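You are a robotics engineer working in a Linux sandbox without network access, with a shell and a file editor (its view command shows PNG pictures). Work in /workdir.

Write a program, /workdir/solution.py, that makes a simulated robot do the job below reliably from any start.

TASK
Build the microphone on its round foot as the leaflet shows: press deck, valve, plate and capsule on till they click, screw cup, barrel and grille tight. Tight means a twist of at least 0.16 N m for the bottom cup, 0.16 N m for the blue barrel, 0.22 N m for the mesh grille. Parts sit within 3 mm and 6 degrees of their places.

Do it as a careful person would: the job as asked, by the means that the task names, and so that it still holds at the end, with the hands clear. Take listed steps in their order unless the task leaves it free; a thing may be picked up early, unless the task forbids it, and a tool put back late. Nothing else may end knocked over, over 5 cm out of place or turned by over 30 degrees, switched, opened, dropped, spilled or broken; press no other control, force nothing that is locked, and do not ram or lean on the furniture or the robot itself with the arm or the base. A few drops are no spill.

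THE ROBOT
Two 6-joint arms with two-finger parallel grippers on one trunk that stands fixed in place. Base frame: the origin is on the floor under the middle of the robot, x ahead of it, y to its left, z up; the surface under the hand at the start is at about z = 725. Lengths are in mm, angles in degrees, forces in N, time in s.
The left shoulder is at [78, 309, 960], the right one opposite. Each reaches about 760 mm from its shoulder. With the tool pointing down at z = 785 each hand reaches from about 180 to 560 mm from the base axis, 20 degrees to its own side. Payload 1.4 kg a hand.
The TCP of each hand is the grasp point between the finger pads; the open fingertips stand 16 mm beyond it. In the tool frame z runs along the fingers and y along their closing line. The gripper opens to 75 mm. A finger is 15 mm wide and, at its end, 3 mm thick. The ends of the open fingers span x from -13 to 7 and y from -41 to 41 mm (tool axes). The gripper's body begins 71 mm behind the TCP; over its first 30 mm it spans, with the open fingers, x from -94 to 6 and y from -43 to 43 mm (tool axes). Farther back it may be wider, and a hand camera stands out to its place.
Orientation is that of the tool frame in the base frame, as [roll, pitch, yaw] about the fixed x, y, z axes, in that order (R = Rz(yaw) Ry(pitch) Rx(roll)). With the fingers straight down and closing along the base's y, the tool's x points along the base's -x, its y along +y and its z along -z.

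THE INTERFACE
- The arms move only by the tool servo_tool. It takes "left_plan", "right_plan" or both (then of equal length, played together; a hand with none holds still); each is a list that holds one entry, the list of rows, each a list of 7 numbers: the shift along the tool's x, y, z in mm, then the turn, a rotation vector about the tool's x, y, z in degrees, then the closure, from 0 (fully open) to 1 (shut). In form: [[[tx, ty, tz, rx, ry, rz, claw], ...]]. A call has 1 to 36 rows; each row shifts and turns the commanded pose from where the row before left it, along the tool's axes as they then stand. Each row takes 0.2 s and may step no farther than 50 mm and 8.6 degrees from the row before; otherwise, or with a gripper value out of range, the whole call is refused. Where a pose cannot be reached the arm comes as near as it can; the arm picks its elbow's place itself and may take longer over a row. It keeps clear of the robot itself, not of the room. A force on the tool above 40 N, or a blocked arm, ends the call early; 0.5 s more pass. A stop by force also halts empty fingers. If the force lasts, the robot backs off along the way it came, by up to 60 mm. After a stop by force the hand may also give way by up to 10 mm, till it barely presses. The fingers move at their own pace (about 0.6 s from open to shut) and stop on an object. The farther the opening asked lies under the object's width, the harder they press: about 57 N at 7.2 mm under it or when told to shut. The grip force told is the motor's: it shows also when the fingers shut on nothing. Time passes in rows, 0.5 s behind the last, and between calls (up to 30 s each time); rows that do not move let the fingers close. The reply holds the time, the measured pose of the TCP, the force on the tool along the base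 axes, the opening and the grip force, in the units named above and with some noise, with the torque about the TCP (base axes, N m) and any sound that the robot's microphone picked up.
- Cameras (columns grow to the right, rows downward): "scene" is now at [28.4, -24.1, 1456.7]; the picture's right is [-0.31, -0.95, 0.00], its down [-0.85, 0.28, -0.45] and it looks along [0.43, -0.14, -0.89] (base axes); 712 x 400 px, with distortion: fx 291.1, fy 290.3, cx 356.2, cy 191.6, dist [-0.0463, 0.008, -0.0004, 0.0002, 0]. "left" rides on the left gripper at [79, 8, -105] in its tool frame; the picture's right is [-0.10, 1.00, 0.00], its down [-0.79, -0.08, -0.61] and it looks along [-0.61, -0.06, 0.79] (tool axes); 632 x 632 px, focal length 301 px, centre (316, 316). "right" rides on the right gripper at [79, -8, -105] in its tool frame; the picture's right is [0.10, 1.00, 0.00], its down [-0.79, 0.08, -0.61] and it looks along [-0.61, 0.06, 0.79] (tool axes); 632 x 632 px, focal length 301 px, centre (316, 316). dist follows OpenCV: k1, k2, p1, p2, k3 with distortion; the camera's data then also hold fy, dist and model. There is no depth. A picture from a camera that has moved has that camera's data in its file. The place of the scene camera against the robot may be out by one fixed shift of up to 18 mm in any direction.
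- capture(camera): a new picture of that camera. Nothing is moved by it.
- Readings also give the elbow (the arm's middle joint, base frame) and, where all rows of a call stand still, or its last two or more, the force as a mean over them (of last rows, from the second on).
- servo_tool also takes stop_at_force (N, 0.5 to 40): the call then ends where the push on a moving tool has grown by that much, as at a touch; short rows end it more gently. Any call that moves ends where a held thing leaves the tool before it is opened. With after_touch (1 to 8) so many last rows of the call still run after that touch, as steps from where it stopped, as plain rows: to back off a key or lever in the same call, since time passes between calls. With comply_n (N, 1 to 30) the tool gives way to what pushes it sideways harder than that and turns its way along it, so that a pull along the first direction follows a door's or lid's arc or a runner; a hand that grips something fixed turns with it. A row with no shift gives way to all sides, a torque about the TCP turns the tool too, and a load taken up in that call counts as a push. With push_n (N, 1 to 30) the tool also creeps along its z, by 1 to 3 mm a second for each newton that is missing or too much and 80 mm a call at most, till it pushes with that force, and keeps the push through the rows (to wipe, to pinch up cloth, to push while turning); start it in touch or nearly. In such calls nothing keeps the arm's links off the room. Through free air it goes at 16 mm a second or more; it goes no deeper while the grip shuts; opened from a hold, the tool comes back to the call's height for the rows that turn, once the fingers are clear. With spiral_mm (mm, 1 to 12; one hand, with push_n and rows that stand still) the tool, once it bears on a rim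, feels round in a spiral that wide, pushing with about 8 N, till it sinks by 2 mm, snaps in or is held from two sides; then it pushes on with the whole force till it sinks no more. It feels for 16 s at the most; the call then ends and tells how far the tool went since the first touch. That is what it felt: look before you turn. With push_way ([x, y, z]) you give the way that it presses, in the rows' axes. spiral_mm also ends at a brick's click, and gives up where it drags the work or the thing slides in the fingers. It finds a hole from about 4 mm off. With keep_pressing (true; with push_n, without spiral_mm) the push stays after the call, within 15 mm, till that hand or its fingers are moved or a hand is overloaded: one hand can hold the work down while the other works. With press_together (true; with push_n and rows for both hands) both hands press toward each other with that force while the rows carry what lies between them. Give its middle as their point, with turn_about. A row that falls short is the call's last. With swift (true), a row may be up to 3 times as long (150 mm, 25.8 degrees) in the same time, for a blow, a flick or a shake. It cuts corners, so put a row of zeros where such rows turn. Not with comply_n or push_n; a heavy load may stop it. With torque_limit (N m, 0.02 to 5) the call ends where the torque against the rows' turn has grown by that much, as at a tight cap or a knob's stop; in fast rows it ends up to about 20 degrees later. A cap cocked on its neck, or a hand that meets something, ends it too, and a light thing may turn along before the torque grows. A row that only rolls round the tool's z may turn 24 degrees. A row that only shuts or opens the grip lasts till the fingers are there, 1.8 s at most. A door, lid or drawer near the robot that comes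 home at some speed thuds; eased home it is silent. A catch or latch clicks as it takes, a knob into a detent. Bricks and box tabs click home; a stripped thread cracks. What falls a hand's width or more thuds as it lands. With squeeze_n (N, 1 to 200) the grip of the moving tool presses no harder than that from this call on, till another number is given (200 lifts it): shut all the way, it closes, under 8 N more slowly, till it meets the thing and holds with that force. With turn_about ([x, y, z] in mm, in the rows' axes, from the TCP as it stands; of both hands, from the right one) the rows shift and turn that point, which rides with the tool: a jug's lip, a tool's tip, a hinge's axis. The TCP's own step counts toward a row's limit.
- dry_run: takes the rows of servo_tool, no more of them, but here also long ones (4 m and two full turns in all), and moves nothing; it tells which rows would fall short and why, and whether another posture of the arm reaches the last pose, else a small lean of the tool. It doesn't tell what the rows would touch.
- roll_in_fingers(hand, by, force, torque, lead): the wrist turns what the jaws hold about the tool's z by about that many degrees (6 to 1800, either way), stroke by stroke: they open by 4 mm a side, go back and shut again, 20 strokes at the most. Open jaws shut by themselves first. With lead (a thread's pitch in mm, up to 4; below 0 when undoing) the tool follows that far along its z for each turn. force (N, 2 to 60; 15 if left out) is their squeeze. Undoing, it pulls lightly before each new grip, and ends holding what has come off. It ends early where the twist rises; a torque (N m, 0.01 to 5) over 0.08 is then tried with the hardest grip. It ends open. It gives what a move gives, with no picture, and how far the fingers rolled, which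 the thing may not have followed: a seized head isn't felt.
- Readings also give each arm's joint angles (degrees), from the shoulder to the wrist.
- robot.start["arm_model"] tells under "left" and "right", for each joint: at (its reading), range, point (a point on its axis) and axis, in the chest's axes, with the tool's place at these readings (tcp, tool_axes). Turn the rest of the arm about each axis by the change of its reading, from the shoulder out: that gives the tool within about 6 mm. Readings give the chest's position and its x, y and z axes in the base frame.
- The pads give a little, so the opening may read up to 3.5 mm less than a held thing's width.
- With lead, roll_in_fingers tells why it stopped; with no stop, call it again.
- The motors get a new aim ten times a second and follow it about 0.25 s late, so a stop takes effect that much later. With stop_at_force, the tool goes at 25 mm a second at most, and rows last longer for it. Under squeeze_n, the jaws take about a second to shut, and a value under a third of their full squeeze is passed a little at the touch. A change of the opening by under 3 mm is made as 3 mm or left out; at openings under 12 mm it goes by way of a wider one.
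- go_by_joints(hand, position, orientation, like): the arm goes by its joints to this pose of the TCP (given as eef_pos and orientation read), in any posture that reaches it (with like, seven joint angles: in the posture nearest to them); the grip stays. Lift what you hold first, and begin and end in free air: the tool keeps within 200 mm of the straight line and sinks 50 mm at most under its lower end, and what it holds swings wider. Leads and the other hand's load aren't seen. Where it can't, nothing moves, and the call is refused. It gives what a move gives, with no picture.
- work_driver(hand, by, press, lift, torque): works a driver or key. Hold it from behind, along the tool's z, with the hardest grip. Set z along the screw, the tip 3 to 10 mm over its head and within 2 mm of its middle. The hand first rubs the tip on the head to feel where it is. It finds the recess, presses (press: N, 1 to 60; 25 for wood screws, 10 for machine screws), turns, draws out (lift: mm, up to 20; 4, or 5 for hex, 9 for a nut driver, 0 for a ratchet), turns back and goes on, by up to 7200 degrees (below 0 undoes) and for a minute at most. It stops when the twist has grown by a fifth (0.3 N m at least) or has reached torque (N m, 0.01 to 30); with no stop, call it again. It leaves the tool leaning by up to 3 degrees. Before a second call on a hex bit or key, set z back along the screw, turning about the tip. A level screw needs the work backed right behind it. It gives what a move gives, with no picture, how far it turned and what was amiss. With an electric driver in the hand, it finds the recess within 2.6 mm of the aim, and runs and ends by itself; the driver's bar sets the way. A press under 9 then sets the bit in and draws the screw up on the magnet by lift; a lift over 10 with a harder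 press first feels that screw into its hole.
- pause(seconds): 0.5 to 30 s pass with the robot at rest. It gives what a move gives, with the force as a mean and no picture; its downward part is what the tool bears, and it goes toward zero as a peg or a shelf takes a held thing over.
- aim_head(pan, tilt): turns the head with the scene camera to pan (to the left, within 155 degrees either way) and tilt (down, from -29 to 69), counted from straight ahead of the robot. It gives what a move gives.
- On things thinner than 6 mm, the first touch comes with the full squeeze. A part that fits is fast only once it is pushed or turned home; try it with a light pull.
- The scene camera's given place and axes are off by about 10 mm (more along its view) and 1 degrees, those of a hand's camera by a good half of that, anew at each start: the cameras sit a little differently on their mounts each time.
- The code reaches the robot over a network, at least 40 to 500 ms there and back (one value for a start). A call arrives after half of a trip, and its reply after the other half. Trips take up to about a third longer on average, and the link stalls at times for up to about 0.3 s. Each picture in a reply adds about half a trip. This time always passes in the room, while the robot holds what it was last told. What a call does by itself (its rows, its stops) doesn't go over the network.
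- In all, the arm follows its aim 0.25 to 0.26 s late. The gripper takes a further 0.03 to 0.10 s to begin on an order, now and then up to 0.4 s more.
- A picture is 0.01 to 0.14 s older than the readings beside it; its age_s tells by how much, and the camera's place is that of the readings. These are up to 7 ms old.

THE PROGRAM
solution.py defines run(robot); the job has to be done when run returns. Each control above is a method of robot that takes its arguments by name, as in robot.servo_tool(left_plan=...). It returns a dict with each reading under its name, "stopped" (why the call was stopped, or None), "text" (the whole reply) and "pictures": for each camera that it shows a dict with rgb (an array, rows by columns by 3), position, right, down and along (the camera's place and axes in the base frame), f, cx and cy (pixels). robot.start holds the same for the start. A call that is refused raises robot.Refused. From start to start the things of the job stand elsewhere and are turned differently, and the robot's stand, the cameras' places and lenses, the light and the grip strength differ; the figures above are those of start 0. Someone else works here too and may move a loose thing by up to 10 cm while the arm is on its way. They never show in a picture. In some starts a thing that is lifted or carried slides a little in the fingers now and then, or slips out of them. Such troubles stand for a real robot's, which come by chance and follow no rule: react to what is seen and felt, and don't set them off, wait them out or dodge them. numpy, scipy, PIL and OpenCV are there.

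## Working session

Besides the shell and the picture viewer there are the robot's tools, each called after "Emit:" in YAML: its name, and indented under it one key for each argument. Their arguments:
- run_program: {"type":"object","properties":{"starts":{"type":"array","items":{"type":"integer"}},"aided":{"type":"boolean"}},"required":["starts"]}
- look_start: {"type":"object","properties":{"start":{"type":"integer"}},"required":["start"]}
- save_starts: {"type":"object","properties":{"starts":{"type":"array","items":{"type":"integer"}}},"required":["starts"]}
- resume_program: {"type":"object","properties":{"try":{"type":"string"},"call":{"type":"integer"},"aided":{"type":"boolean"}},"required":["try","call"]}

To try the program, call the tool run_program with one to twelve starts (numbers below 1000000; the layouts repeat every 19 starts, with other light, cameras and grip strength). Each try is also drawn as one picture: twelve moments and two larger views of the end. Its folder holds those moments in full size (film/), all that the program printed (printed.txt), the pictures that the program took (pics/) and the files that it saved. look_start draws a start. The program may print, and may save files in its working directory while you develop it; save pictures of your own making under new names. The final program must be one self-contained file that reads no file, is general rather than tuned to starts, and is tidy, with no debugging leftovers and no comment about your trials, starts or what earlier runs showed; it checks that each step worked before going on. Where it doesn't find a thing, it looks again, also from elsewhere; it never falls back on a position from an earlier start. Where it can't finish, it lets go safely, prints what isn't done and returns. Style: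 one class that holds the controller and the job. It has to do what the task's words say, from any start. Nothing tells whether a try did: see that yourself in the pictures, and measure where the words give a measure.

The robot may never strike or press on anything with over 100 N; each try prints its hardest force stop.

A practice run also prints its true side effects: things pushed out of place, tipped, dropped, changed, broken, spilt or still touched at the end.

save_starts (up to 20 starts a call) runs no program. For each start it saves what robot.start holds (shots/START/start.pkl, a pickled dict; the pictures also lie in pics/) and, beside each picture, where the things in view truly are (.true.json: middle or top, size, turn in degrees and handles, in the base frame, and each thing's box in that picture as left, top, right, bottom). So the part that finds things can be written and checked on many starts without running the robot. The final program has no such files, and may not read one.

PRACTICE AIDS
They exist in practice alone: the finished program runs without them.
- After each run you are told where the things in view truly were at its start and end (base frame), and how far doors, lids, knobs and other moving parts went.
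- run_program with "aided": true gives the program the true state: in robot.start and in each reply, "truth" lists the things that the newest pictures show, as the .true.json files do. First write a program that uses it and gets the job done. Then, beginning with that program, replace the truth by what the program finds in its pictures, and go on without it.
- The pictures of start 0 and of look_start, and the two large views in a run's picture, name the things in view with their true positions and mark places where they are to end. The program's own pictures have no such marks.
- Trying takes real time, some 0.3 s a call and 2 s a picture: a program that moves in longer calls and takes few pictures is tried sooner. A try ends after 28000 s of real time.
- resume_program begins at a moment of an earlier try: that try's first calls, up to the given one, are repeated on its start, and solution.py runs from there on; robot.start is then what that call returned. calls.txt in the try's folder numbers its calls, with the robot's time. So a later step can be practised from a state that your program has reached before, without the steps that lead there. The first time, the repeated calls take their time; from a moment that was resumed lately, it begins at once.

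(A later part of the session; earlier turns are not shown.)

View /tmp/v/sc0.png

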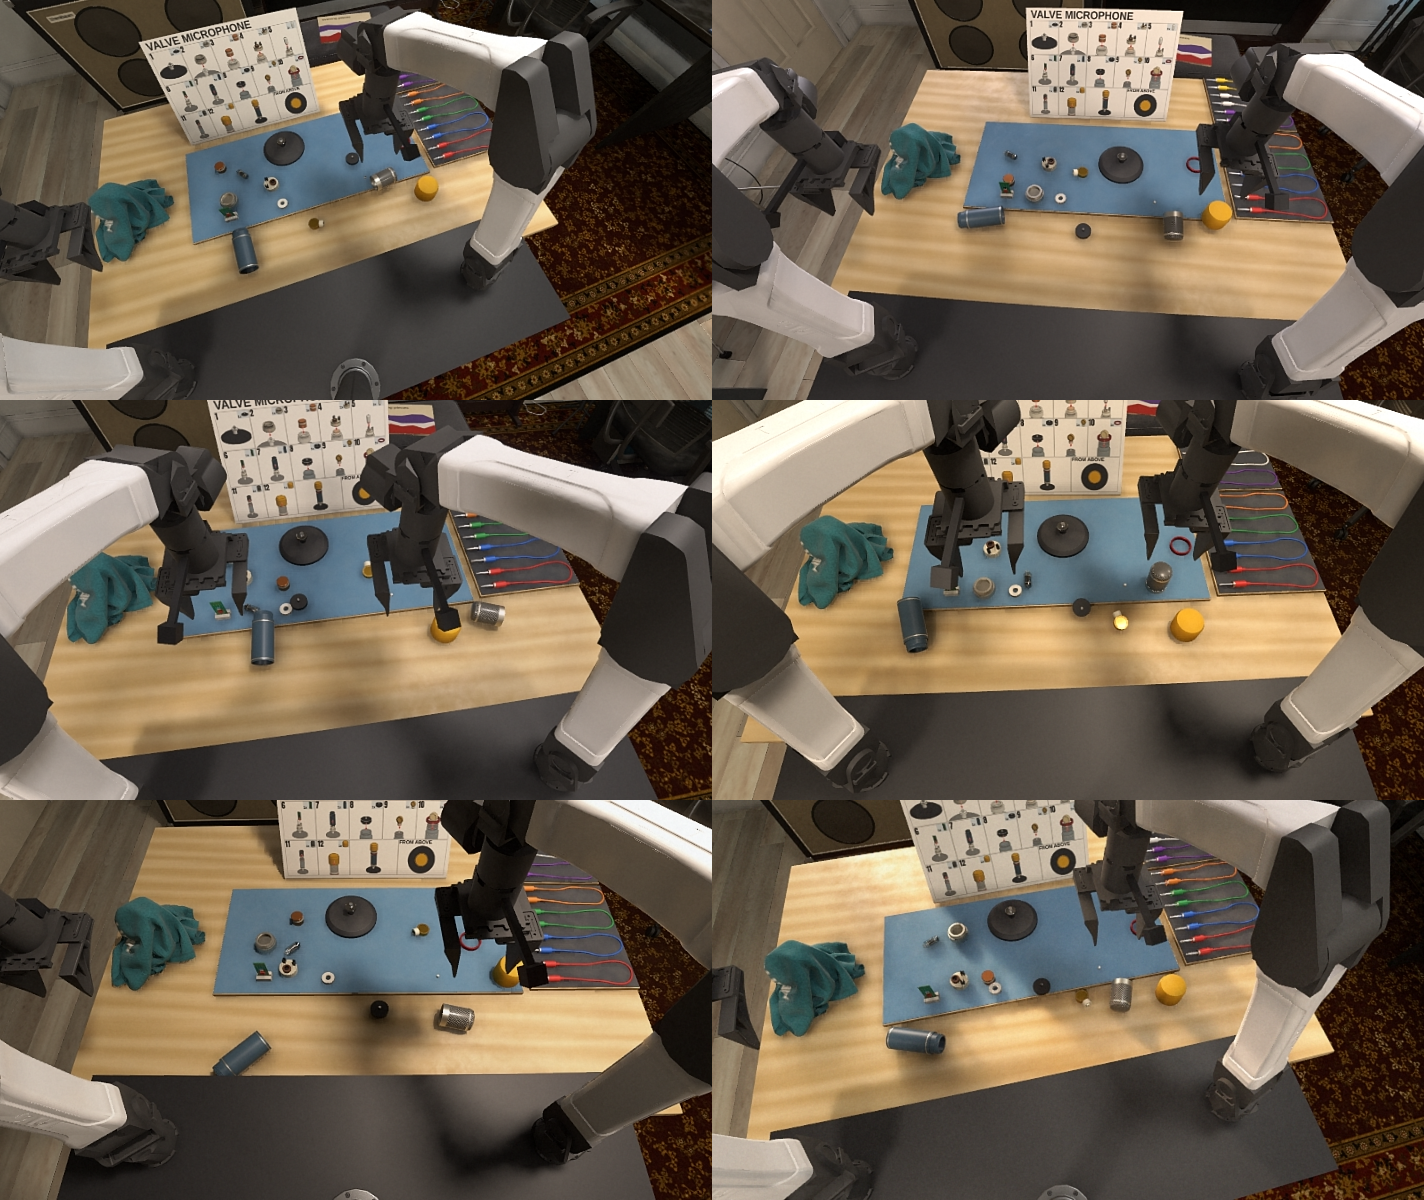

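View /tmp/v/sc6.png

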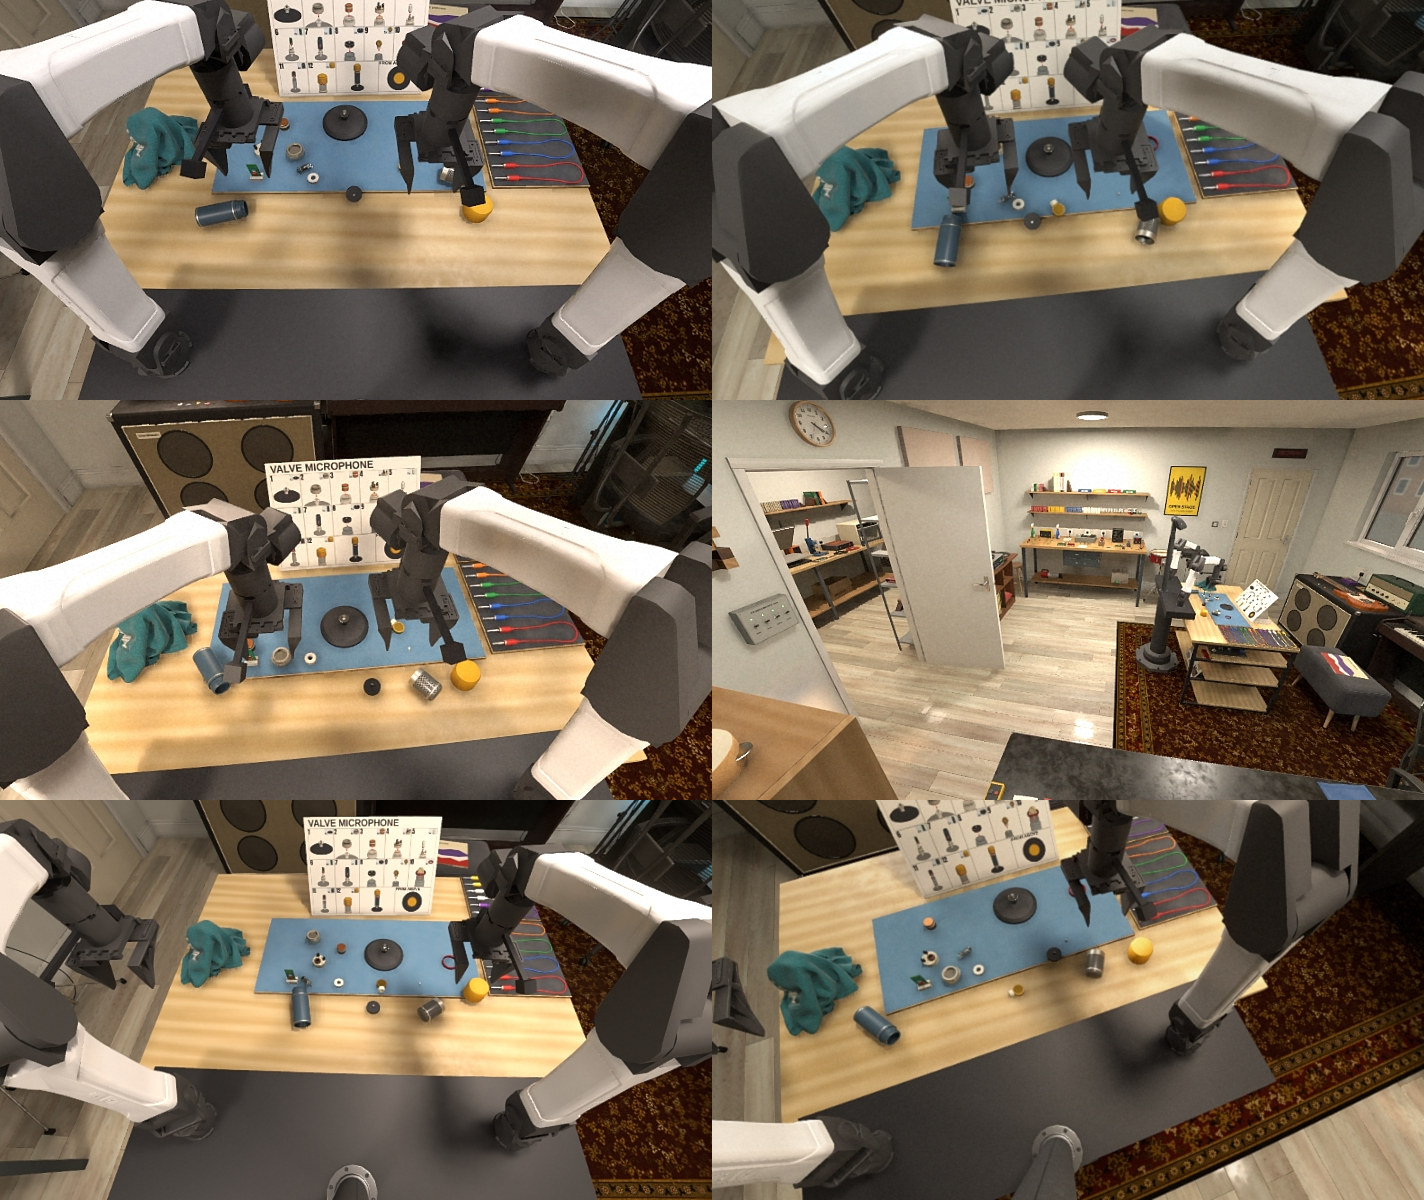

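```bash
cd /workdir; python3 -c "
import pickle
d=pickle.load(open('shots/9/start.pkl','rb'))
print(d['text'])
for k,v in d['pictures'].items(): print(k,{a:b for a,b in v.items() if a!='rgb'},v['rgb'].shape)
"
```

```text
time: 0.0
left_eef_pos: [270.5, 452.4, 953.3]
left_orientation: [179.9, -0.7, -179.4]
left_force: [0.8, 1.1, -0.2]
left_torque: [0.02, -0.05, 0.02]
left_gripper_width: 74.9
left_gripper_force: 0.0
left_joint angles: [-30.8, 6.2, 0.0, 104.2, 70.1, 90.4, -30.2]
left_elbow: [102.0, 325.0, 1222.1]
right_eef_pos: [305.6, -130.5, 1000.9]
right_orientation: [179.2, -0.1, -179.5]
right_force: [-0.4, 0.0, 0.1]
right_torque: [0.01, 0.0, 0.0]
right_gripper_width: 74.9
right_gripper_force: 0.2
right_joint angles: [30.0, 14.0, 0.0, 84.1, 81.6, 89.3, 29.5]
right_elbow: [132.9, -258.0, 1216.1]
chest position: [0.0, -0.1, 959.9]
chest axes: [[1.0, -0.0004, 0.0], [0.0004, 1.0, 0.0], [0.0, 0.0, 1.0]]
scene {'position': array([ -557.6, -2564.4,  2008.9]), 'right': array([0.985 , 0.1724, 0.    ]), 'down': array([ 0.0718, -0.4104, -0.9091]), 'along': array([-0.1568,  0.8954, -0.4167]), 'f': 270.0, 'cx': 356.2, 'cy': 191.6, 'fy': 269.2, 'dist': array([-0.0463,  0.008 , -0.0004,  0.0002,  0.    ]), 'model': 'radial', 'age_s': 0.096} (400, 712, 3)
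right {'position': array([ 226.8, -139.7, 1105.9]), 'right': array([-0.1072,  0.9942,  0.0131]), 'down': array([0.7869, 0.0768, 0.6123]), 'along': array([ 0.6078,  0.0759, -0.7905]), 'f': 300.9, 'cx': 316.0, 'cy': 316.0, 'age_s': 0.047} (632, 632, 3)
left {'position': array([ 193.1,  457.8, 1059.3]), 'right': array([8.630e-02, 9.963e-01, 1.000e-04]), 'down': array([ 0.7951, -0.069 ,  0.6025]), 'along': array([ 0.6003, -0.052 , -0.7982]), 'f': 300.9, 'cx': 316.0, 'cy': 316.0, 'age_s': 0.031} (632, 632, 3)
```

```bash
mkdir -p /workdir/dev; cd /workdir; cat > dev/base0.py <<'E'
import numpy as np, pickle, time
from scipy.spatial.transform import Rotation as Rot
np.set_printoptions(precision=1, suppress=True, linewidth=200)
DOWN = np.array([[-1.,0,0],[0,1,0],[0,0,-1]])
def rot(ax, deg):
    v = {'x':[1,0,0],'y':[0,1,0],'z':[0,0,1]}[ax] if isinstance(ax,str) else ax
    v = np.array(v,float)
    return Rot.from_rotvec(v/np.linalg.norm(v)*np.radians(deg)).as_matrix()
class B:
    def __init__(s, robot):
        s.r = robot; s.last = robot.start; s.claw={'left':0.,'right':0.}; s.log=[]
        s.cmd = {h: s.pose(h) for h in ('left','right')}
    def pose(s,h):
        return np.array(s.last[h+'_eef_pos'],float), Rot.from_euler('xyz', s.last[h+'_orientation'], degrees=True).as_matrix()
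    def rows(s,h,p,R,step=40,turn=8,frm=None):
        p0,R0 = frm or s.cmd[h]
        rv = Rot.from_matrix(R0.T@R).as_rotvec()
        n = int(max(1,np.ceil(np.linalg.norm(p-p0)/step),np.ceil(np.degrees(np.linalg.norm(rv))/turn)))
        out=[]
        for i in range(n):
            Ri = R0@Rot.from_rotvec(rv*i/n).as_matrix()
            out.append([*(Ri.T@(p-p0)/n),*np.degrees(rv/n),s.claw[h]])
        return [[float(v) for v in r] for r in out]
    def servo(s,h,rows,**k):
        s.last = s.r.servo_tool(**{h+'_plan':[rows]},**k); return s.last
    def move(s,h,p,R,hold=0,frm=None,**k):
        p=np.array(p,float)
        rows = s.rows(h,p,R,frm=frm)+[[0,0,0,0,0,0,s.claw[h]]]*hold
        for i in range(0,len(rows),36): s.servo(h,rows[i:i+36],**k)
        s.cmd[h]=(p,R)
        q,Q=s.pose(h)
        print(h,'t',s.last['time'],'to',p,'err',q-p,np.degrees(Rot.from_matrix(Q@R.T).as_rotvec()),'F',s.last[h+'_force'],s.last['stopped'],list(s.last['pictures']))
    def snap(s,cam,name=None):
        r=s.r.capture(camera=cam)
        s.log.append((name,cam,r)); return r
    def save(s):
        pickle.dump(s.log,open('log.pkl','wb'))
E
cat dev/base0.py > solution.py; cat >> solution.py <<'E'
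def run(robot):
    b=B(robot)
    print([m for m in dir(robot) if not m.startswith('_')])
    print(robot.start.get('truth'))
    h='right'
    b.move(h,[400,-100,960],DOWN)
    print(b.last['text'])
    print(b.last.keys())
    r=b.snap(h); print(r['text'], r.keys())
    for y in (-130,0,100):
        b.move(h,[600,y,930],rot('y',-20)@DOWN)
        b.snap(h)
        b.move(h,[620,y,870],rot('y',-20)@DOWN)
        b.snap(h)
    b.save()
E
```

```text
(no output)
```

Emit:
run_program:
  starts: [0]
  aided: true

```text
start 0: the program ran to its end; ended at 9 s after 14 calls; force stops 0; side effects: none; picture: runs/002_start0/film.png
truly, at the start (base frame, mm): round microphone foot middle [587.0, 15.0, 761.0], turned 109.0 degrees; copper transformer middle [575.0, 206.0, 748.0], turned -156.0 degrees; green circuit card middle [411.0, 198.0, 767.0], turned -90.0 degrees; red trim ring middle [491.0, -331.0, 741.0], turned -9.0 degrees; yellow windscreen middle [317.0, -329.0, 752.0], turned 78.0 degrees; bottom cup middle [456.0, 195.0, 751.0], turned -91.0 degrees; valve deck middle [472.0, 75.0, 752.0], turned -8.0 degrees; slim glass valve middle [533.0, 149.0, 746.0], turned 127.0 degrees; blue barrel middle [306.0, 177.0, 748.0], turned 4.0 degrees; capsule plate middle [478.0, -167.0, 748.0], turned -105.0 degrees; gold capsule middle [323.0, -13.0, 733.0], turned 161.0 degrees; mesh grille middle [379.0, -227.0, 761.0], turned 10.0 degrees; teal t-shirt middle [503.0, 465.0, 760.0], its own corners (two of the hem, then the upper outer ends) [[423.0, 471.0, 727.0], [502.0, 491.0, 726.0], [521.0, 367.0, 726.0], [443.0, 538.0, 728.0]], the middle of its top edge [596.0, 413.0, 727.0], 18% lying open; microphone parts board middle [520.0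, -30.0, 737.0], turned -90.0 degrees; red synth plug middle [400.0, -426.0, 744.0], turned 0.0 degrees; red synth plug middle [437.0, -426.0, 744.0], turned 0.0 degrees
truly, at the end (base frame, mm): round microphone foot middle [587.0, 15.0, 761.0], turned 109.0 degrees; copper transformer middle [575.0, 206.0, 748.0], turned -156.0 degrees; green circuit card middle [411.0, 198.0, 767.0], turned -90.0 degrees; bottom cup middle [456.0, 195.0, 751.0], turned -91.0 degrees; valve deck middle [472.0, 75.0, 752.0], turned -8.0 degrees; slim glass valve middle [533.0, 149.0, 746.0], turned 127.0 degrees; blue barrel middle [306.0, 177.0, 748.0], turned 4.0 degrees; capsule plate middle [478.0, -167.0, 748.0], turned -105.0 degrees; gold capsule middle [323.0, -13.0, 733.0], turned 161.0 degrees; mesh grille middle [379.0, -227.0, 761.0], turned 10.0 degrees; microphone parts board middle [520.0, -30.0, 737.0], turned -90.0 degrees; microphone leaflet middle [798.0, 80.0, 858.0], turned -90.0 degrees; teal t-shirt middle [503.0, 465.0, 760.0], its own corners (two of the hem, then the upper outer ends) [[423.0, 471.0, 727.0], [502.0, 491.0, 726.0], [521.0, 367.0, 726.0], [443.0, 538.0, 728.0]], the middle of its top edge [596.0, 413.0, 727.0], 18% lying open; green synth plug middle [548.0, -426.0, 744.0], turned 0.0 degrees; blue synth plug middle [511.0, -426.0, 744.0], turned 0.0 degrees; green synth plug middle [585.0, -426.0, 744.0], turned 0.0 degrees
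: 0.18, 'neck': [596.0, 413.0, 727.0]}, {'name': 'microphone parts board', 'centre': [520.0, -30.0, 737.0], 'size': [680.0, 300.0, 24.0], 'yaw': -90.0, 'tilt': 0, 'foot_top_z': [725.0, 749.0]}, {'name': 'red synth plug', 'centre': [400.0, -426.0, 744.0], 'size': [14.0, 14.0, 70.0], 'yaw': 0.0, 'tilt': 90, 'foot_top_z': [737.0, 751.0]}, {'name': 'red synth plug', 'centre': [437.0, -426.0, 744.0], 'size': [14.0, 14.0, 70.0], 'yaw': 0.0, 'tilt': 90, 'foot_top_z': [737.0, 751.0]}]
right t 1.3 to [ 400. -100.  960.] err [ 2.5 -0.1  3.1] [ 1.3 -1.2  1. ] F [-5.8, -4.3, -2.2] None []
time: 1.3
left_eef_pos: [281.1, 428.2, 954.4]
left_orientation: [179.8, -1.1, -179.6]
left_force: [-0.1, -0.3, 0.8]
left_torque: [-0.04, 0.02, 0.0]
left_gripper_width: 75.1
left_gripper_force: 0.1
left_joint angles: [-25.5, 6.0, 0.0, 104.3, 70.6, 90.7, -25.1]
left_elbow: [103.1, 320.9, 1223.1]
right_eef_pos: [402.5, -100.1, 963.1]
right_orientation: [178.7, 1.2, -179.0]
right_force: [-5.8, -4.3, -2.2]
right_torque: [0.08, 0.04, 0.04]
right_gripper_width: 75.1
right_gripper_force: 0.0
right_joint angles: [27.2, 36.9, 0.0, 59.4, 82.1, 89.4, 26.2]
right_elbow: [219.0, -218.0, 1171.0]
right joints allow a turn about the tool's z of: [90.0, -150.0]
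chest position: [0.0, 0.1, 960.1]
chest axes: [[1.0, 0.0001, 0.0], [-0.0001, 1.0, 0.0], [0.0, 0.0, 1.0]]
head pan, tilt: [-18.0, 63.0]
dict_keys(['stopped', 'text', 'time', 'left_eef_pos', 'left_orientation', 'left_force', 'left_torque', 'left_gripper_width', 'left_gripper_force', 'left_joint angles', 'left_elbow', 'right_eef_pos', 'right_orientation', 'right_force', 'right_torque', 'right_gripper_width', 'right_gripper_force', 'right_joint angles', 'right_elbow', "right joints allow a turn about the tool's z of", 'chest position', 'chest axes', 'head pan, tilt', 'truth', 'pictures'])
taken dict_keys(['stopped', 'text', 'taken', 'truth', 'pictures'])
right t 3.0 to [ 600. -130.  930.] err [-88.   15.3  16.3] [ 1.   8.1 -0.3] F [-4.8, -1.5, -1.1] None []
right t 4.4 to [ 620. -130.  870.] err [-96.7  18.2  23.5] [1.  7.8 0.1] F [-2.4, -0.8, 1.1] None []
right t 5.6 to [600.   0. 930.] err [-71.3 -80.1 -21.5] [1.8 5.7 1.1] F [-2.3, -1.5, 1.1] None []
right t 6.8 to [620.   0. 870.] err [-99.8 -85.4 -37.6] [-0.5 11.   0.5] F [3.4, 2.0, 1.6] None []
right t 8.0 to [600. 100. 930.] err [ -64.5 -160.5  -78.7] [1.4 6.6 0.9] F [-0.4, -0.5, 0.3] None []
right t 9.2 to [620. 100. 870.] err [ -86.  -160.3  -71.7] [0.5 8.5 0.5] F [-4.2, -1.3, 0.6] None []
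```

```bash
cd /workdir; ls -R runs/002_start0; cat runs/002_start0/calls.txt | cut -c1-200; head -c 1500 runs/002_start0/printed.txt
```

```text
runs/002_start0:
calls.txt
film
film.png
log.pkl
pics
printed.txt
solution.py

runs/002_start0/film:
00_0s.png
01_0s.png
02_0s.png
03_6s.png
04_6s.png
05_6s.png
06_6s.png
07_6s.png
08_6s.png
09_9s.png
10_9s.png
11_9s.png

runs/002_start0/pics:
000_left.json
000_left.png
000_right.json
000_right.png
000_scene.json
000_scene.png
002_right.json
002_right.png
004_right.json
004_right.png
006_right.json
006_right.png
009_right.json
009_right.png
011_right.json
011_right.png
013_right.json
013_right.png
015_right.json
015_right.png
1 1.3 s servo_tool
2 1.5 s capture
3 3.0 s servo_tool
4 3.1 s capture
5 4.4 s servo_tool
6 4.5 s capture
7 5.6 s servo_tool
8 5.7 s capture
9 6.8 s servo_tool
10 7.0 s capture
11 8.0 s servo_tool
12 8.1 s capture
13 9.2 s servo_tool
14 9.3 s capture
['Refused', 'start']
[{'name': 'round microphone foot', 'centre': [587.0, 15.0, 761.0], 'size': [124.0, 124.0, 49.0], 'yaw': 109.0, 'tilt': 0, 'foot_top_z': [737.0, 786.0]}, {'name': 'copper transformer', 'centre': [575.0, 206.0, 748.0], 'size': [28.0, 28.0, 22.0], 'yaw': -156.0, 'tilt': 0, 'foot_top_z': [737.0, 759.0]}, {'name': 'green circuit card', 'centre': [411.0, 198.0, 767.0], 'size': [24.0, 8.0, 60.0], 'yaw': -90.0, 'tilt': 2, 'foot_top_z': [737.0, 797.0]}, {'name': 'red trim ring', 'centre': [491.0, -331.0, 741.0], 'size': [50.0, 50.0, 9.0], 'yaw': -9.0, 'tilt': 0, 'foot_top_z': [737.0, 746.0]}, {'name': 'yellow windscreen', 'centre': [317.0, -329.0, 752.0], 'size': [60.0, 60.0, 54.0], 'yaw': 78.0, 'tilt': 0, 'foot_top_z': [725.0, 779.0]}, {'name': 'bottom cup', 'centre': [456.0, 195.0, 751.0], 'size': [47.0, 47.0, 28.0], 'yaw': -91.0, 'tilt': 0, 'foot_top_z':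 [737.0, 765.0]}, {'name': 'valve deck', 'centre': [472.0, 75.0, 752.0], 'size': [39.0, 39.0, 30.0], 'yaw': -8.0, 'tilt': 0, 'foot_top_z': [737.0, 766.0]}, {'name': 'slim glass valve', 'centre': [533.0, 149.0, 746.0], 'size': [18.0, 18.0, 42.0], 'yaw': 127.0, 'tilt': 90, 'foot_top_z': [735.0, 756.0]}, {'name': 'blue barrel', 'centre': [306.0, 177.0, 748.0], 'size': [47.0, 47.0, 108.0], 'yaw': 4.0, 'tilt': 90, 'foot_top_z': [725.0, 772.0]}, {'name': 'capsule plate', 'centre': [478.0, -167.0, 748.0], 'size': [39.0, 39.0, 23.0], 'yaw': -105.0, 'tilt': 0, 'foot_top_z': [737.0, 760.0]}, {'name': 'gold capsule', 'cent
```

View /workdir/runs/002_start0/film.png

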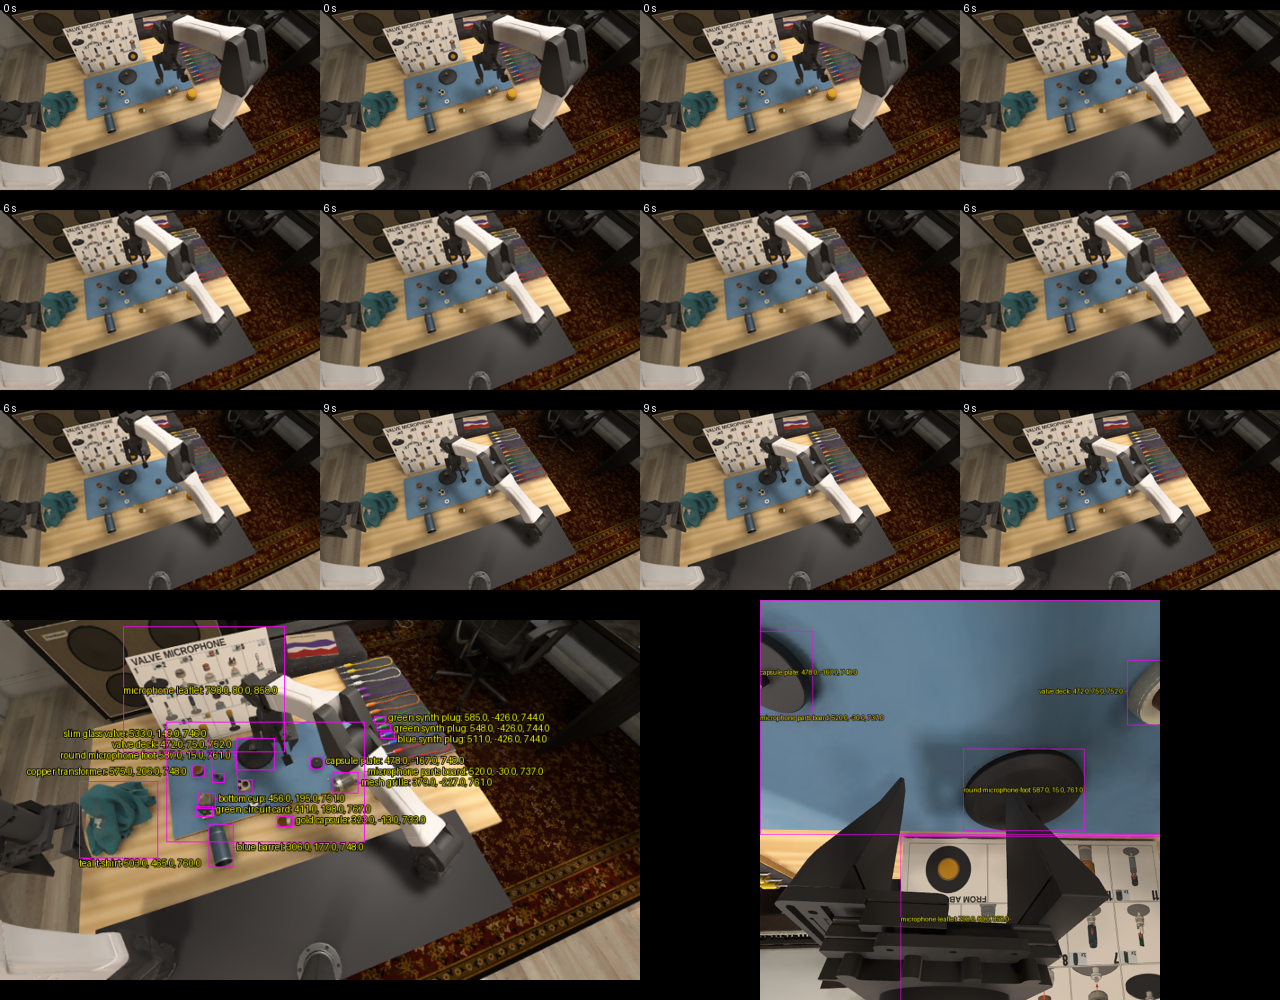

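View /workdir/runs/002_start0/pics/013_right.png

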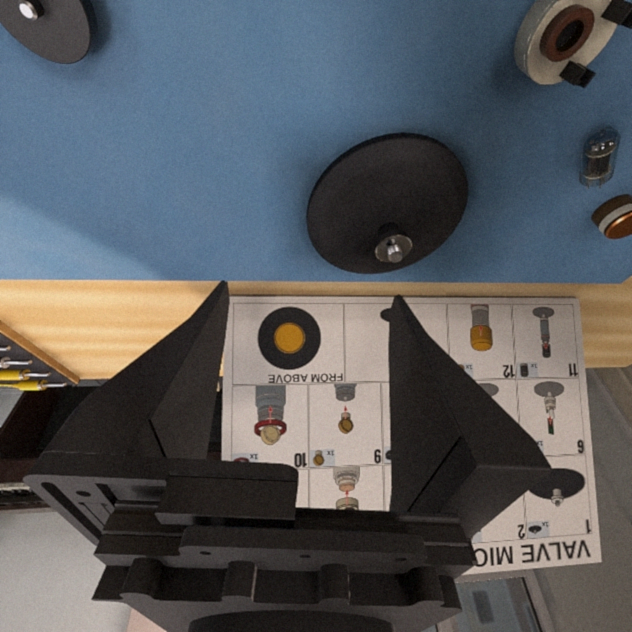

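```bash
cd /workdir; cat dev/base0.py > solution.py; cat >> solution.py <<'E'
def run(robot):
    b=B(robot)
    b.move('right',[330,-300,1000],DOWN)
    h='left'
    b.claw[h]=0
    b.move(h,[400,250,1000],rot('y',-30)@DOWN)
    for z,x,pit in ((1000,760,-65),(930,735,-65),(880,705,-55)):
      for y in (220,130,40,-30):
        yaw=np.degrees(np.arctan2(y-300,x-60))*0.7
        b.move(h,[x-max(0,100-y)*0.35,y,z],rot('z',yaw)@rot('y',pit)@DOWN,hold=1)
        b.snap(h)
    b.save()
E
```

```text
(no output)
```

Emit:
run_program:
  starts: [0]
  aided: true

```text
start 0: the program ran to its end; ended at 24 s after 26 calls; force stops 0; side effects: none; picture: runs/003_start0/film.png
truly, at the start (base frame, mm): round microphone foot middle [587.0, 15.0, 761.0], turned 109.0 degrees; copper transformer middle [575.0, 206.0, 748.0], turned -156.0 degrees; green circuit card middle [411.0, 198.0, 767.0], turned -90.0 degrees; red trim ring middle [491.0, -331.0, 741.0], turned -9.0 degrees; yellow windscreen middle [317.0, -329.0, 752.0], turned 78.0 degrees; bottom cup middle [456.0, 195.0, 751.0], turned -91.0 degrees; valve deck middle [472.0, 75.0, 752.0], turned -8.0 degrees; slim glass valve middle [533.0, 149.0, 746.0], turned 127.0 degrees; blue barrel middle [306.0, 177.0, 748.0], turned 4.0 degrees; capsule plate middle [478.0, -167.0, 748.0], turned -105.0 degrees; gold capsule middle [323.0, -13.0, 733.0], turned 161.0 degrees; mesh grille middle [379.0, -227.0, 761.0], turned 10.0 degrees; teal t-shirt middle [503.0, 465.0, 760.0], its own corners (two of the hem, then the upper outer ends) [[423.0, 471.0, 727.0], [502.0, 491.0, 726.0], [521.0, 367.0, 726.0], [443.0, 538.0, 728.0]], the middle of its top edge [596.0, 413.0, 727.0],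 18% lying open; microphone parts board middle [520.0, -30.0, 737.0], turned -90.0 degrees; red synth plug middle [400.0, -426.0, 744.0], turned 0.0 degrees; red synth plug middle [437.0, -426.0, 744.0], turned 0.0 degrees
truly, at the end (base frame, mm): round microphone foot middle [587.0, 15.0, 761.0], turned 109.0 degrees; copper transformer middle [575.0, 206.0, 748.0], turned -156.0 degrees; green circuit card middle [411.0, 198.0, 767.0], turned -90.0 degrees; red trim ring middle [491.0, -331.0, 741.0], turned -9.0 degrees; yellow windscreen middle [317.0, -329.0, 752.0], turned 78.0 degrees; bottom cup middle [456.0, 195.0, 751.0], turned -91.0 degrees; valve deck middle [472.0, 75.0, 752.0], turned -8.0 degrees; slim glass valve middle [533.0, 149.0, 746.0], turned 127.0 degrees; blue barrel middle [306.0, 177.0, 748.0], turned 4.0 degrees; capsule plate middle [478.0, -167.0, 748.0], turned -105.0 degrees; gold capsule middle [323.0, -13.0, 733.0], turned 161.0 degrees; mesh grille middle [379.0, -227.0, 761.0], turned 10.0 degrees; microphone leaflet middle [798.0, 80.0, 858.0], turned -90.0 degrees; microphone parts board middle [520.0, -30.0, 737.0], turned -90.0 degrees; red synth plug middle [400.0, -426.0, 744.0], turned 0.0 degrees; red synth plug middle [437.0, -426.0, 744.0], turned 0.0 degrees
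right t 1.3 to [ 330. -300. 1000.] err [ 3.   4.3 -8.8] [ 0.3  0.9 -2.2] F [-0.8, -1.6, -1.7] None []
left t 3.1 to [ 400.  250. 1000.] err [-12.8   3.2 -11.8] [-0.   3.9 -2. ] F [0.0, -0.4, -2.0] None []
left t 5.7 to [ 760.  220. 1000.] err [ 1.1 -3.  22.2] [-0.9 -3.4  0.7] F [-2.9, -0.9, -1.3] None []
left t 6.9 to [ 760.  130. 1000.] err [-5.4 75.8 -4. ] [-0.   0.7  4.6] F [-1.1, -0.2, -0.3] None []
left t 8.3 to [ 739.   40. 1000.] err [ -0.9  75.2 -10.9] [0.3 0.7 3.1] F [1.8, -0.9, -1.5] None []
left t 9.5 to [ 714.5  -30.  1000. ] err [10.6 98.5 16.1] [-0.9 -2.3  4.4] F [-3.3, 0.6, 0.5] None []
left t 11.9 to [735. 220. 930.] err [-15.1 105.9 -16.3] [-0.   1.8  6.7] F [7.5, -0.4, 0.3] None []
left t 13.6 to [735. 130. 930.] err [ -5.9 102.5   9.6] [-0.1 -1.6  4.8] F [-7.8, 0.2, 0.0] None []
left t 15.2 to [714.  40. 930.] err [  1.2 102.8   7.4] [-0.4 -1.3  4.7] F [-8.2, 1.7, -0.8] None []
left t 16.6 to [689.5 -30.  930. ] err [ 6.8 94.   5.1] [-0.5 -1.   4.1] F [-8.4, 2.7, -1.6] None []
left t 19.1 to [705. 220. 880.] err [-13.1 101.8  -7.7] [-0.1  0.   6.6] F [-1.6, -0.5, -0.7] None []
left t 20.7 to [705. 130. 880.] err [ -5.8 100.    9.3] [-0.4 -1.5  4.7] F [-7.2, 0.1, -0.1] None []
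left t 22.5 to [684.  40. 880.] err [ 3.5 97.9  7. ] [-0.5 -1.2  4.8] F [-7.9, 1.0, -0.3] None []
left t 23.9 to [659.5 -30.  880. ] err [ 8.6 89.2  8.7] [-0.7 -1.2  4.2] F [-8.3, 3.2, -1.0] None []
```

```bash
cd /workdir; python3 -c "
import pickle,numpy as np
from PIL import Image
L=pickle.load(open('runs/003_start0/log.pkl','rb'))
ims=[r['pictures'][c]['rgb'][::-1,::-1] for n,c,r in L]
Image.fromarray(np.vstack([np.hstack([i[280:] for i in ims[k:k+2]]) for k in (2,6,10)])).save('/tmp/v/a.png')
"
```

```text
(no output)
```

View /tmp/v/a.png

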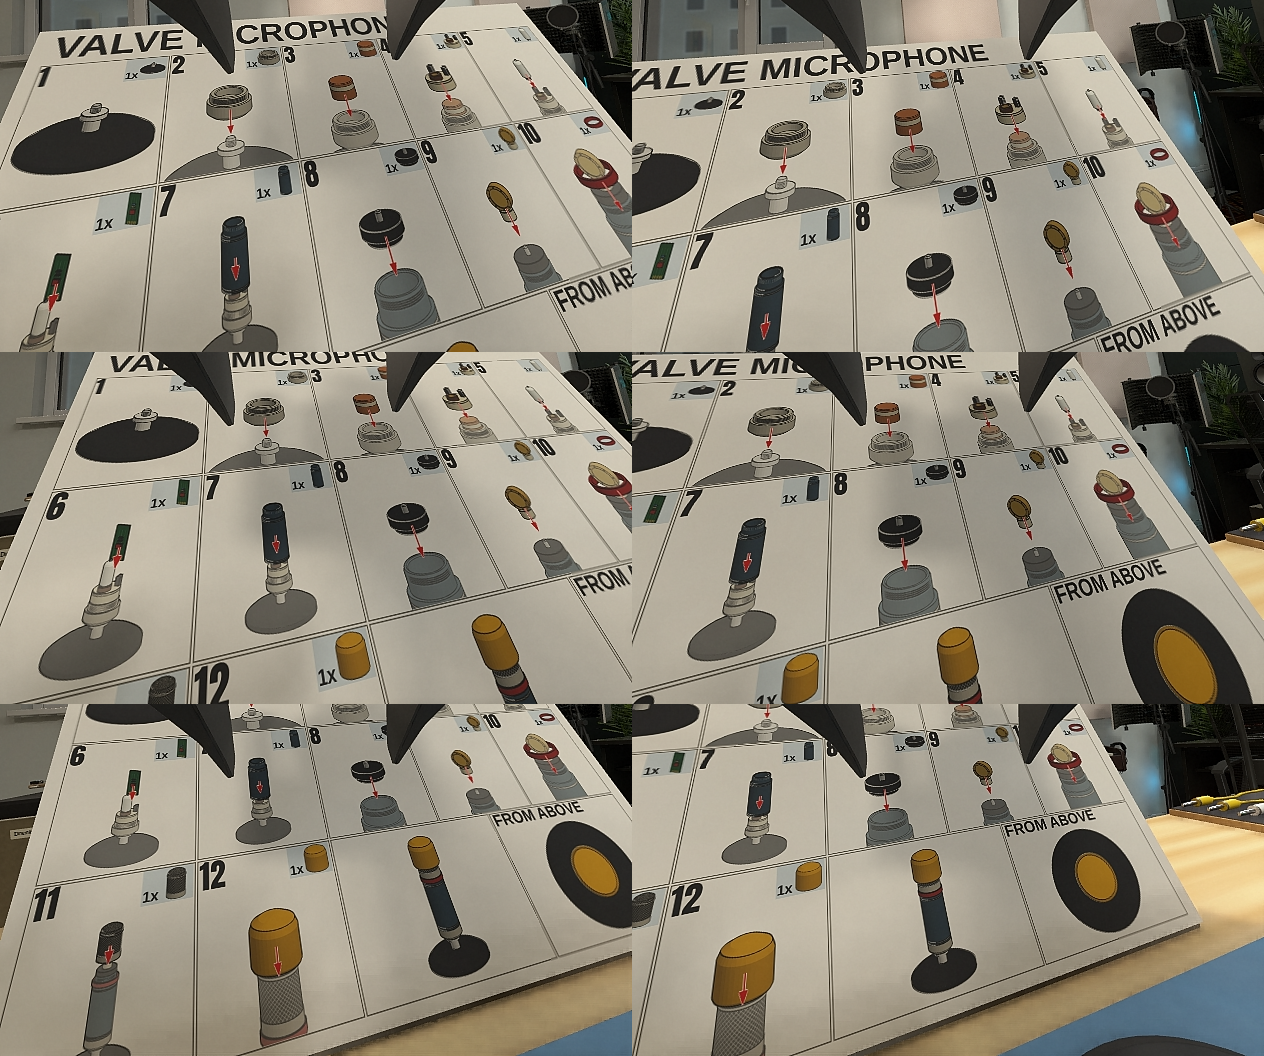

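```bash
cd /workdir; python3 -c "
import cv2,scipy,numpy,PIL; print(cv2.__version__,scipy.__version__,numpy.__version__,PIL.__version__)
import pkgutil; print([m.name for m in pkgutil.iter_modules() if 'site-packages' in str(m.module_finder)])"; which gcc g++ cc clang; lscpu | grep -E 'Model name|Flags' | cut -c1-900
cat dev/base0.py > solution.py; cat >> solution.py <<'E'
def run(robot):
    b=B(robot)
    b.move('right',[330,-300,1000],DOWN)
    h='left'
    P=np.array([350,100,860.]); R=rot('z',-30)@DOWN
    b.move(h,P,R)
    def show(tag):
        q,Q=b.pose(h)
        print(tag,'t',b.last['time'],q-P,np.degrees(Rot.from_matrix(Q@R.T).as_rotvec()),b.last[h+'_force'],b.last[h+'_torque'],b.last[h+'_joint angles'])
    for i in range(3):
        b.servo(h,[[0,0,0,0,0,0,0]]); show('zero')
    for ax in range(6):
        for sg,n in ((1,6),(-1,12),(1,6)):
            for i in range(n):
                r=[0.]*7; r[ax]=sg*(2 if ax<3 else 0.7)
                b.servo(h,[r]); show(f'ax{ax} {sg}')
    print(robot.dry_run(left_plan=[[[-400,0,0,0,0,0,0]]]))
E
```

```text
4.12.0 1.16.1 2.3.5 12.3.0
['OpenGL', 'PIL', 'absl', 'etils', 'fsspec', 'glfw', 'importlib_resources', 'mujoco', 'numpy', 'scipy', 'typing_extensions', 'zipp']which: no gcc in (/usr/local/sbin:/usr/local/bin:/usr/sbin:/usr/bin:/sbin:/bin)
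which: no g++ in (/usr/local/sbin:/usr/local/bin:/usr/sbin:/usr/bin:/sbin:/bin)
which: no cc in (/usr/local/sbin:/usr/local/bin:/usr/sbin:/usr/bin:/sbin:/bin)
which: no clang in (/usr/local/sbin:/usr/local/bin:/usr/sbin:/usr/bin:/sbin:/bin)
bash: lscpu: command not found
```

Emit:
run_program:
  starts: [0]
  aided: true

```text
start 0: the program ran to its end; ended at 126 s after 150 calls; force stops 0; side effects: none; picture: runs/004_start0/film.png
truly, at the start (base frame, mm): round microphone foot middle [587.0, 15.0, 761.0], turned 109.0 degrees; copper transformer middle [575.0, 206.0, 748.0], turned -156.0 degrees; green circuit card middle [411.0, 198.0, 767.0], turned -90.0 degrees; red trim ring middle [491.0, -331.0, 741.0], turned -9.0 degrees; yellow windscreen middle [317.0, -329.0, 752.0], turned 78.0 degrees; bottom cup middle [456.0, 195.0, 751.0], turned -91.0 degrees; valve deck middle [472.0, 75.0, 752.0], turned -8.0 degrees; slim glass valve middle [533.0, 149.0, 746.0], turned 127.0 degrees; blue barrel middle [306.0, 177.0, 748.0], turned 4.0 degrees; capsule plate middle [478.0, -167.0, 748.0], turned -105.0 degrees; gold capsule middle [323.0, -13.0, 733.0], turned 161.0 degrees; mesh grille middle [379.0, -227.0, 761.0], turned 10.0 degrees; teal t-shirt middle [503.0, 465.0, 760.0], its own corners (two of the hem, then the upper outer ends) [[423.0, 471.0, 727.0], [502.0, 491.0, 726.0], [521.0, 367.0, 726.0], [443.0, 538.0, 728.0]], the middle of its top edge [596.0, 413.0, 727.0], 18% lying open; microphone parts board middle [520.0, -30.0, 737.0], turned -90.0 degrees; red synth plug middle [400.0, -426.0, 744.0], turned 0.0 degrees; red synth plug middle [437.0, -426.0, 744.0], turned 0.0 degrees
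truly, at the end (base frame, mm): round microphone foot middle [587.0, 15.0, 761.0], turned 109.0 degrees; copper transformer middle [575.0, 206.0, 748.0], turned -156.0 degrees; green circuit card middle [411.0, 198.0, 767.0], turned -90.0 degrees; red trim ring middle [491.0, -331.0, 741.0], turned -9.0 degrees; yellow windscreen middle [317.0, -329.0, 752.0], turned 78.0 degrees; bottom cup middle [456.0, 195.0, 751.0], turned -91.0 degrees; valve deck middle [472.0, 75.0, 752.0], turned -8.0 degrees; slim glass valve middle [533.0, 149.0, 746.0], turned 127.0 degrees; blue barrel middle [306.0, 177.0, 748.0], turned 4.0 degrees; capsule plate middle [478.0, -167.0, 748.0], turned -105.0 degrees; gold capsule middle [323.0, -13.0, 733.0], turned 161.0 degrees; mesh grille middle [379.0, -227.0, 761.0], turned 10.0 degrees; microphone parts board middle [520.0, -30.0, 737.0], turned -90.0 degrees; red synth plug middle [400.0, -426.0, 744.0], turned 0.0 degrees; red synth plug middle [437.0, -426.0, 744.0], turned 0.0 degrees; blue synth plug middle [474.0, -426.0, 744.0], turned 0.0 degrees
short': 'row 1 (row 1: joint 4 at its end (1 is at the shoulder); short by 278.0 mm and 0.0 degrees; no clear posture reaches the last pose from here)', 'truth': [{'name': 'round microphone foot', 'centre': [587.0, 15.0, 761.0], 'size': [124.0, 124.0, 49.0], 'yaw': 109.0, 'tilt': 0, 'foot_top_z': [737.0, 786.0]}, {'name': 'copper transformer', 'centre': [575.0, 206.0, 748.0], 'size': [28.0, 28.0, 22.0], 'yaw': -156.0, 'tilt': 0, 'foot_top_z': [737.0, 759.0]}, {'name': 'green circuit card', 'centre': [411.0, 198.0, 767.0], 'size': [24.0, 8.0, 60.0], 'yaw': -90.0, 'tilt': 2, 'foot_top_z': [737.0, 797.0]}, {'name': 'red trim ring', 'centre': [491.0, -331.0, 741.0], 'size': [50.0, 50.0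, 9.0], 'yaw': -9.0, 'tilt': 0, 'foot_top_z': [737.0, 746.0]}, {'name': 'yellow windscreen', 'centre': [317.0, -329.0, 752.0], 'size': [60.0, 60.0, 54.0], 'yaw': 78.0, 'tilt': 0, 'foot_top_z': [725.0, 779.0]}, {'name': 'bottom cup', 'centre': [456.0, 195.0, 751.0], 'size': [47.0, 47.0, 28.0], 'yaw': -91.0, 'tilt': 0, 'foot_top_z': [737.0, 765.0]}, {'name': 'valve deck', 'centre': [472.0, 75.0, 752.0], 'size': [39.0, 39.0, 30.0], 'yaw': -8.0, 'tilt': 0, 'foot_top_z': [737.0, 766.0]}, {'name': 'slim glass valve', 'centre': [533.0, 149.0, 746.0], 'size': [18.0, 18.0, 42.0], 'yaw': 127.0, 'tilt': 90, 'foot_top_z': [735.0, 756.0]}, {'name': 'blue barrel', 'centre': [306.0, 177.0, 748.0], 'size': [47.0, 47.0, 108.0], 'yaw': 4.0, 'tilt': 90, 'foot_top_z': [725.0, 772.0]}, {'name': 'capsule plate', 'centre': [478.0, -167.0, 748.0], 'size': [39.0, 39.0, 23.0], 'yaw': -105.0, 'tilt': 0, 'foot_top_z': [737.0, 760.0]}, {'name': 'gold capsule', 'centre': [323.0, -13.0, 733.0], 'size': [30.0, 18.0, 40.0], 'yaw': 161.0, 'tilt': 98, 'foot_top_z': [721.0, 745.0]}, {'name': 'mesh grille', 'centre': [379.0, -227.0, 761.0], 'size': [47.0, 47.0, 66.0], 'yaw': 10.0, 'tilt': 90, 'foot_top_z': [731.0, 790.0]}, {'name': 'microphone parts board', 'centre': [520.0, -30.0, 737.0], 'size': [680.0, 300.0, 24.0], 'yaw': -90.0, 'tilt': 0, 'foot_top_z': [725.0, 749.0]}, {'name': 'red synth plug', 'centre': [400.0, -426.0, 744.0], 'size': [14.0, 14.0, 70.0], 'yaw': 0.0, 'tilt': 90, 'foot_top_z': [737.0, 751.0]}, {'name': 'red synth plug', 'centre': [437.0, -426.0, 744.0], 'size': [14.0, 14.0, 70.0], 'yaw': 0.0, 'tilt': 90, 'foot_top_z': [737.0, 751.0]}, {'name': 'blue synth plug', 'centre': [474.0, -426.0, 744.0], 'size': [14.0, 14.0, 70.0], 'yaw': 0.0, 'tilt': 90, 'foot_top_z': [737.0, 751.0]}], 'pictures':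 {}}
```

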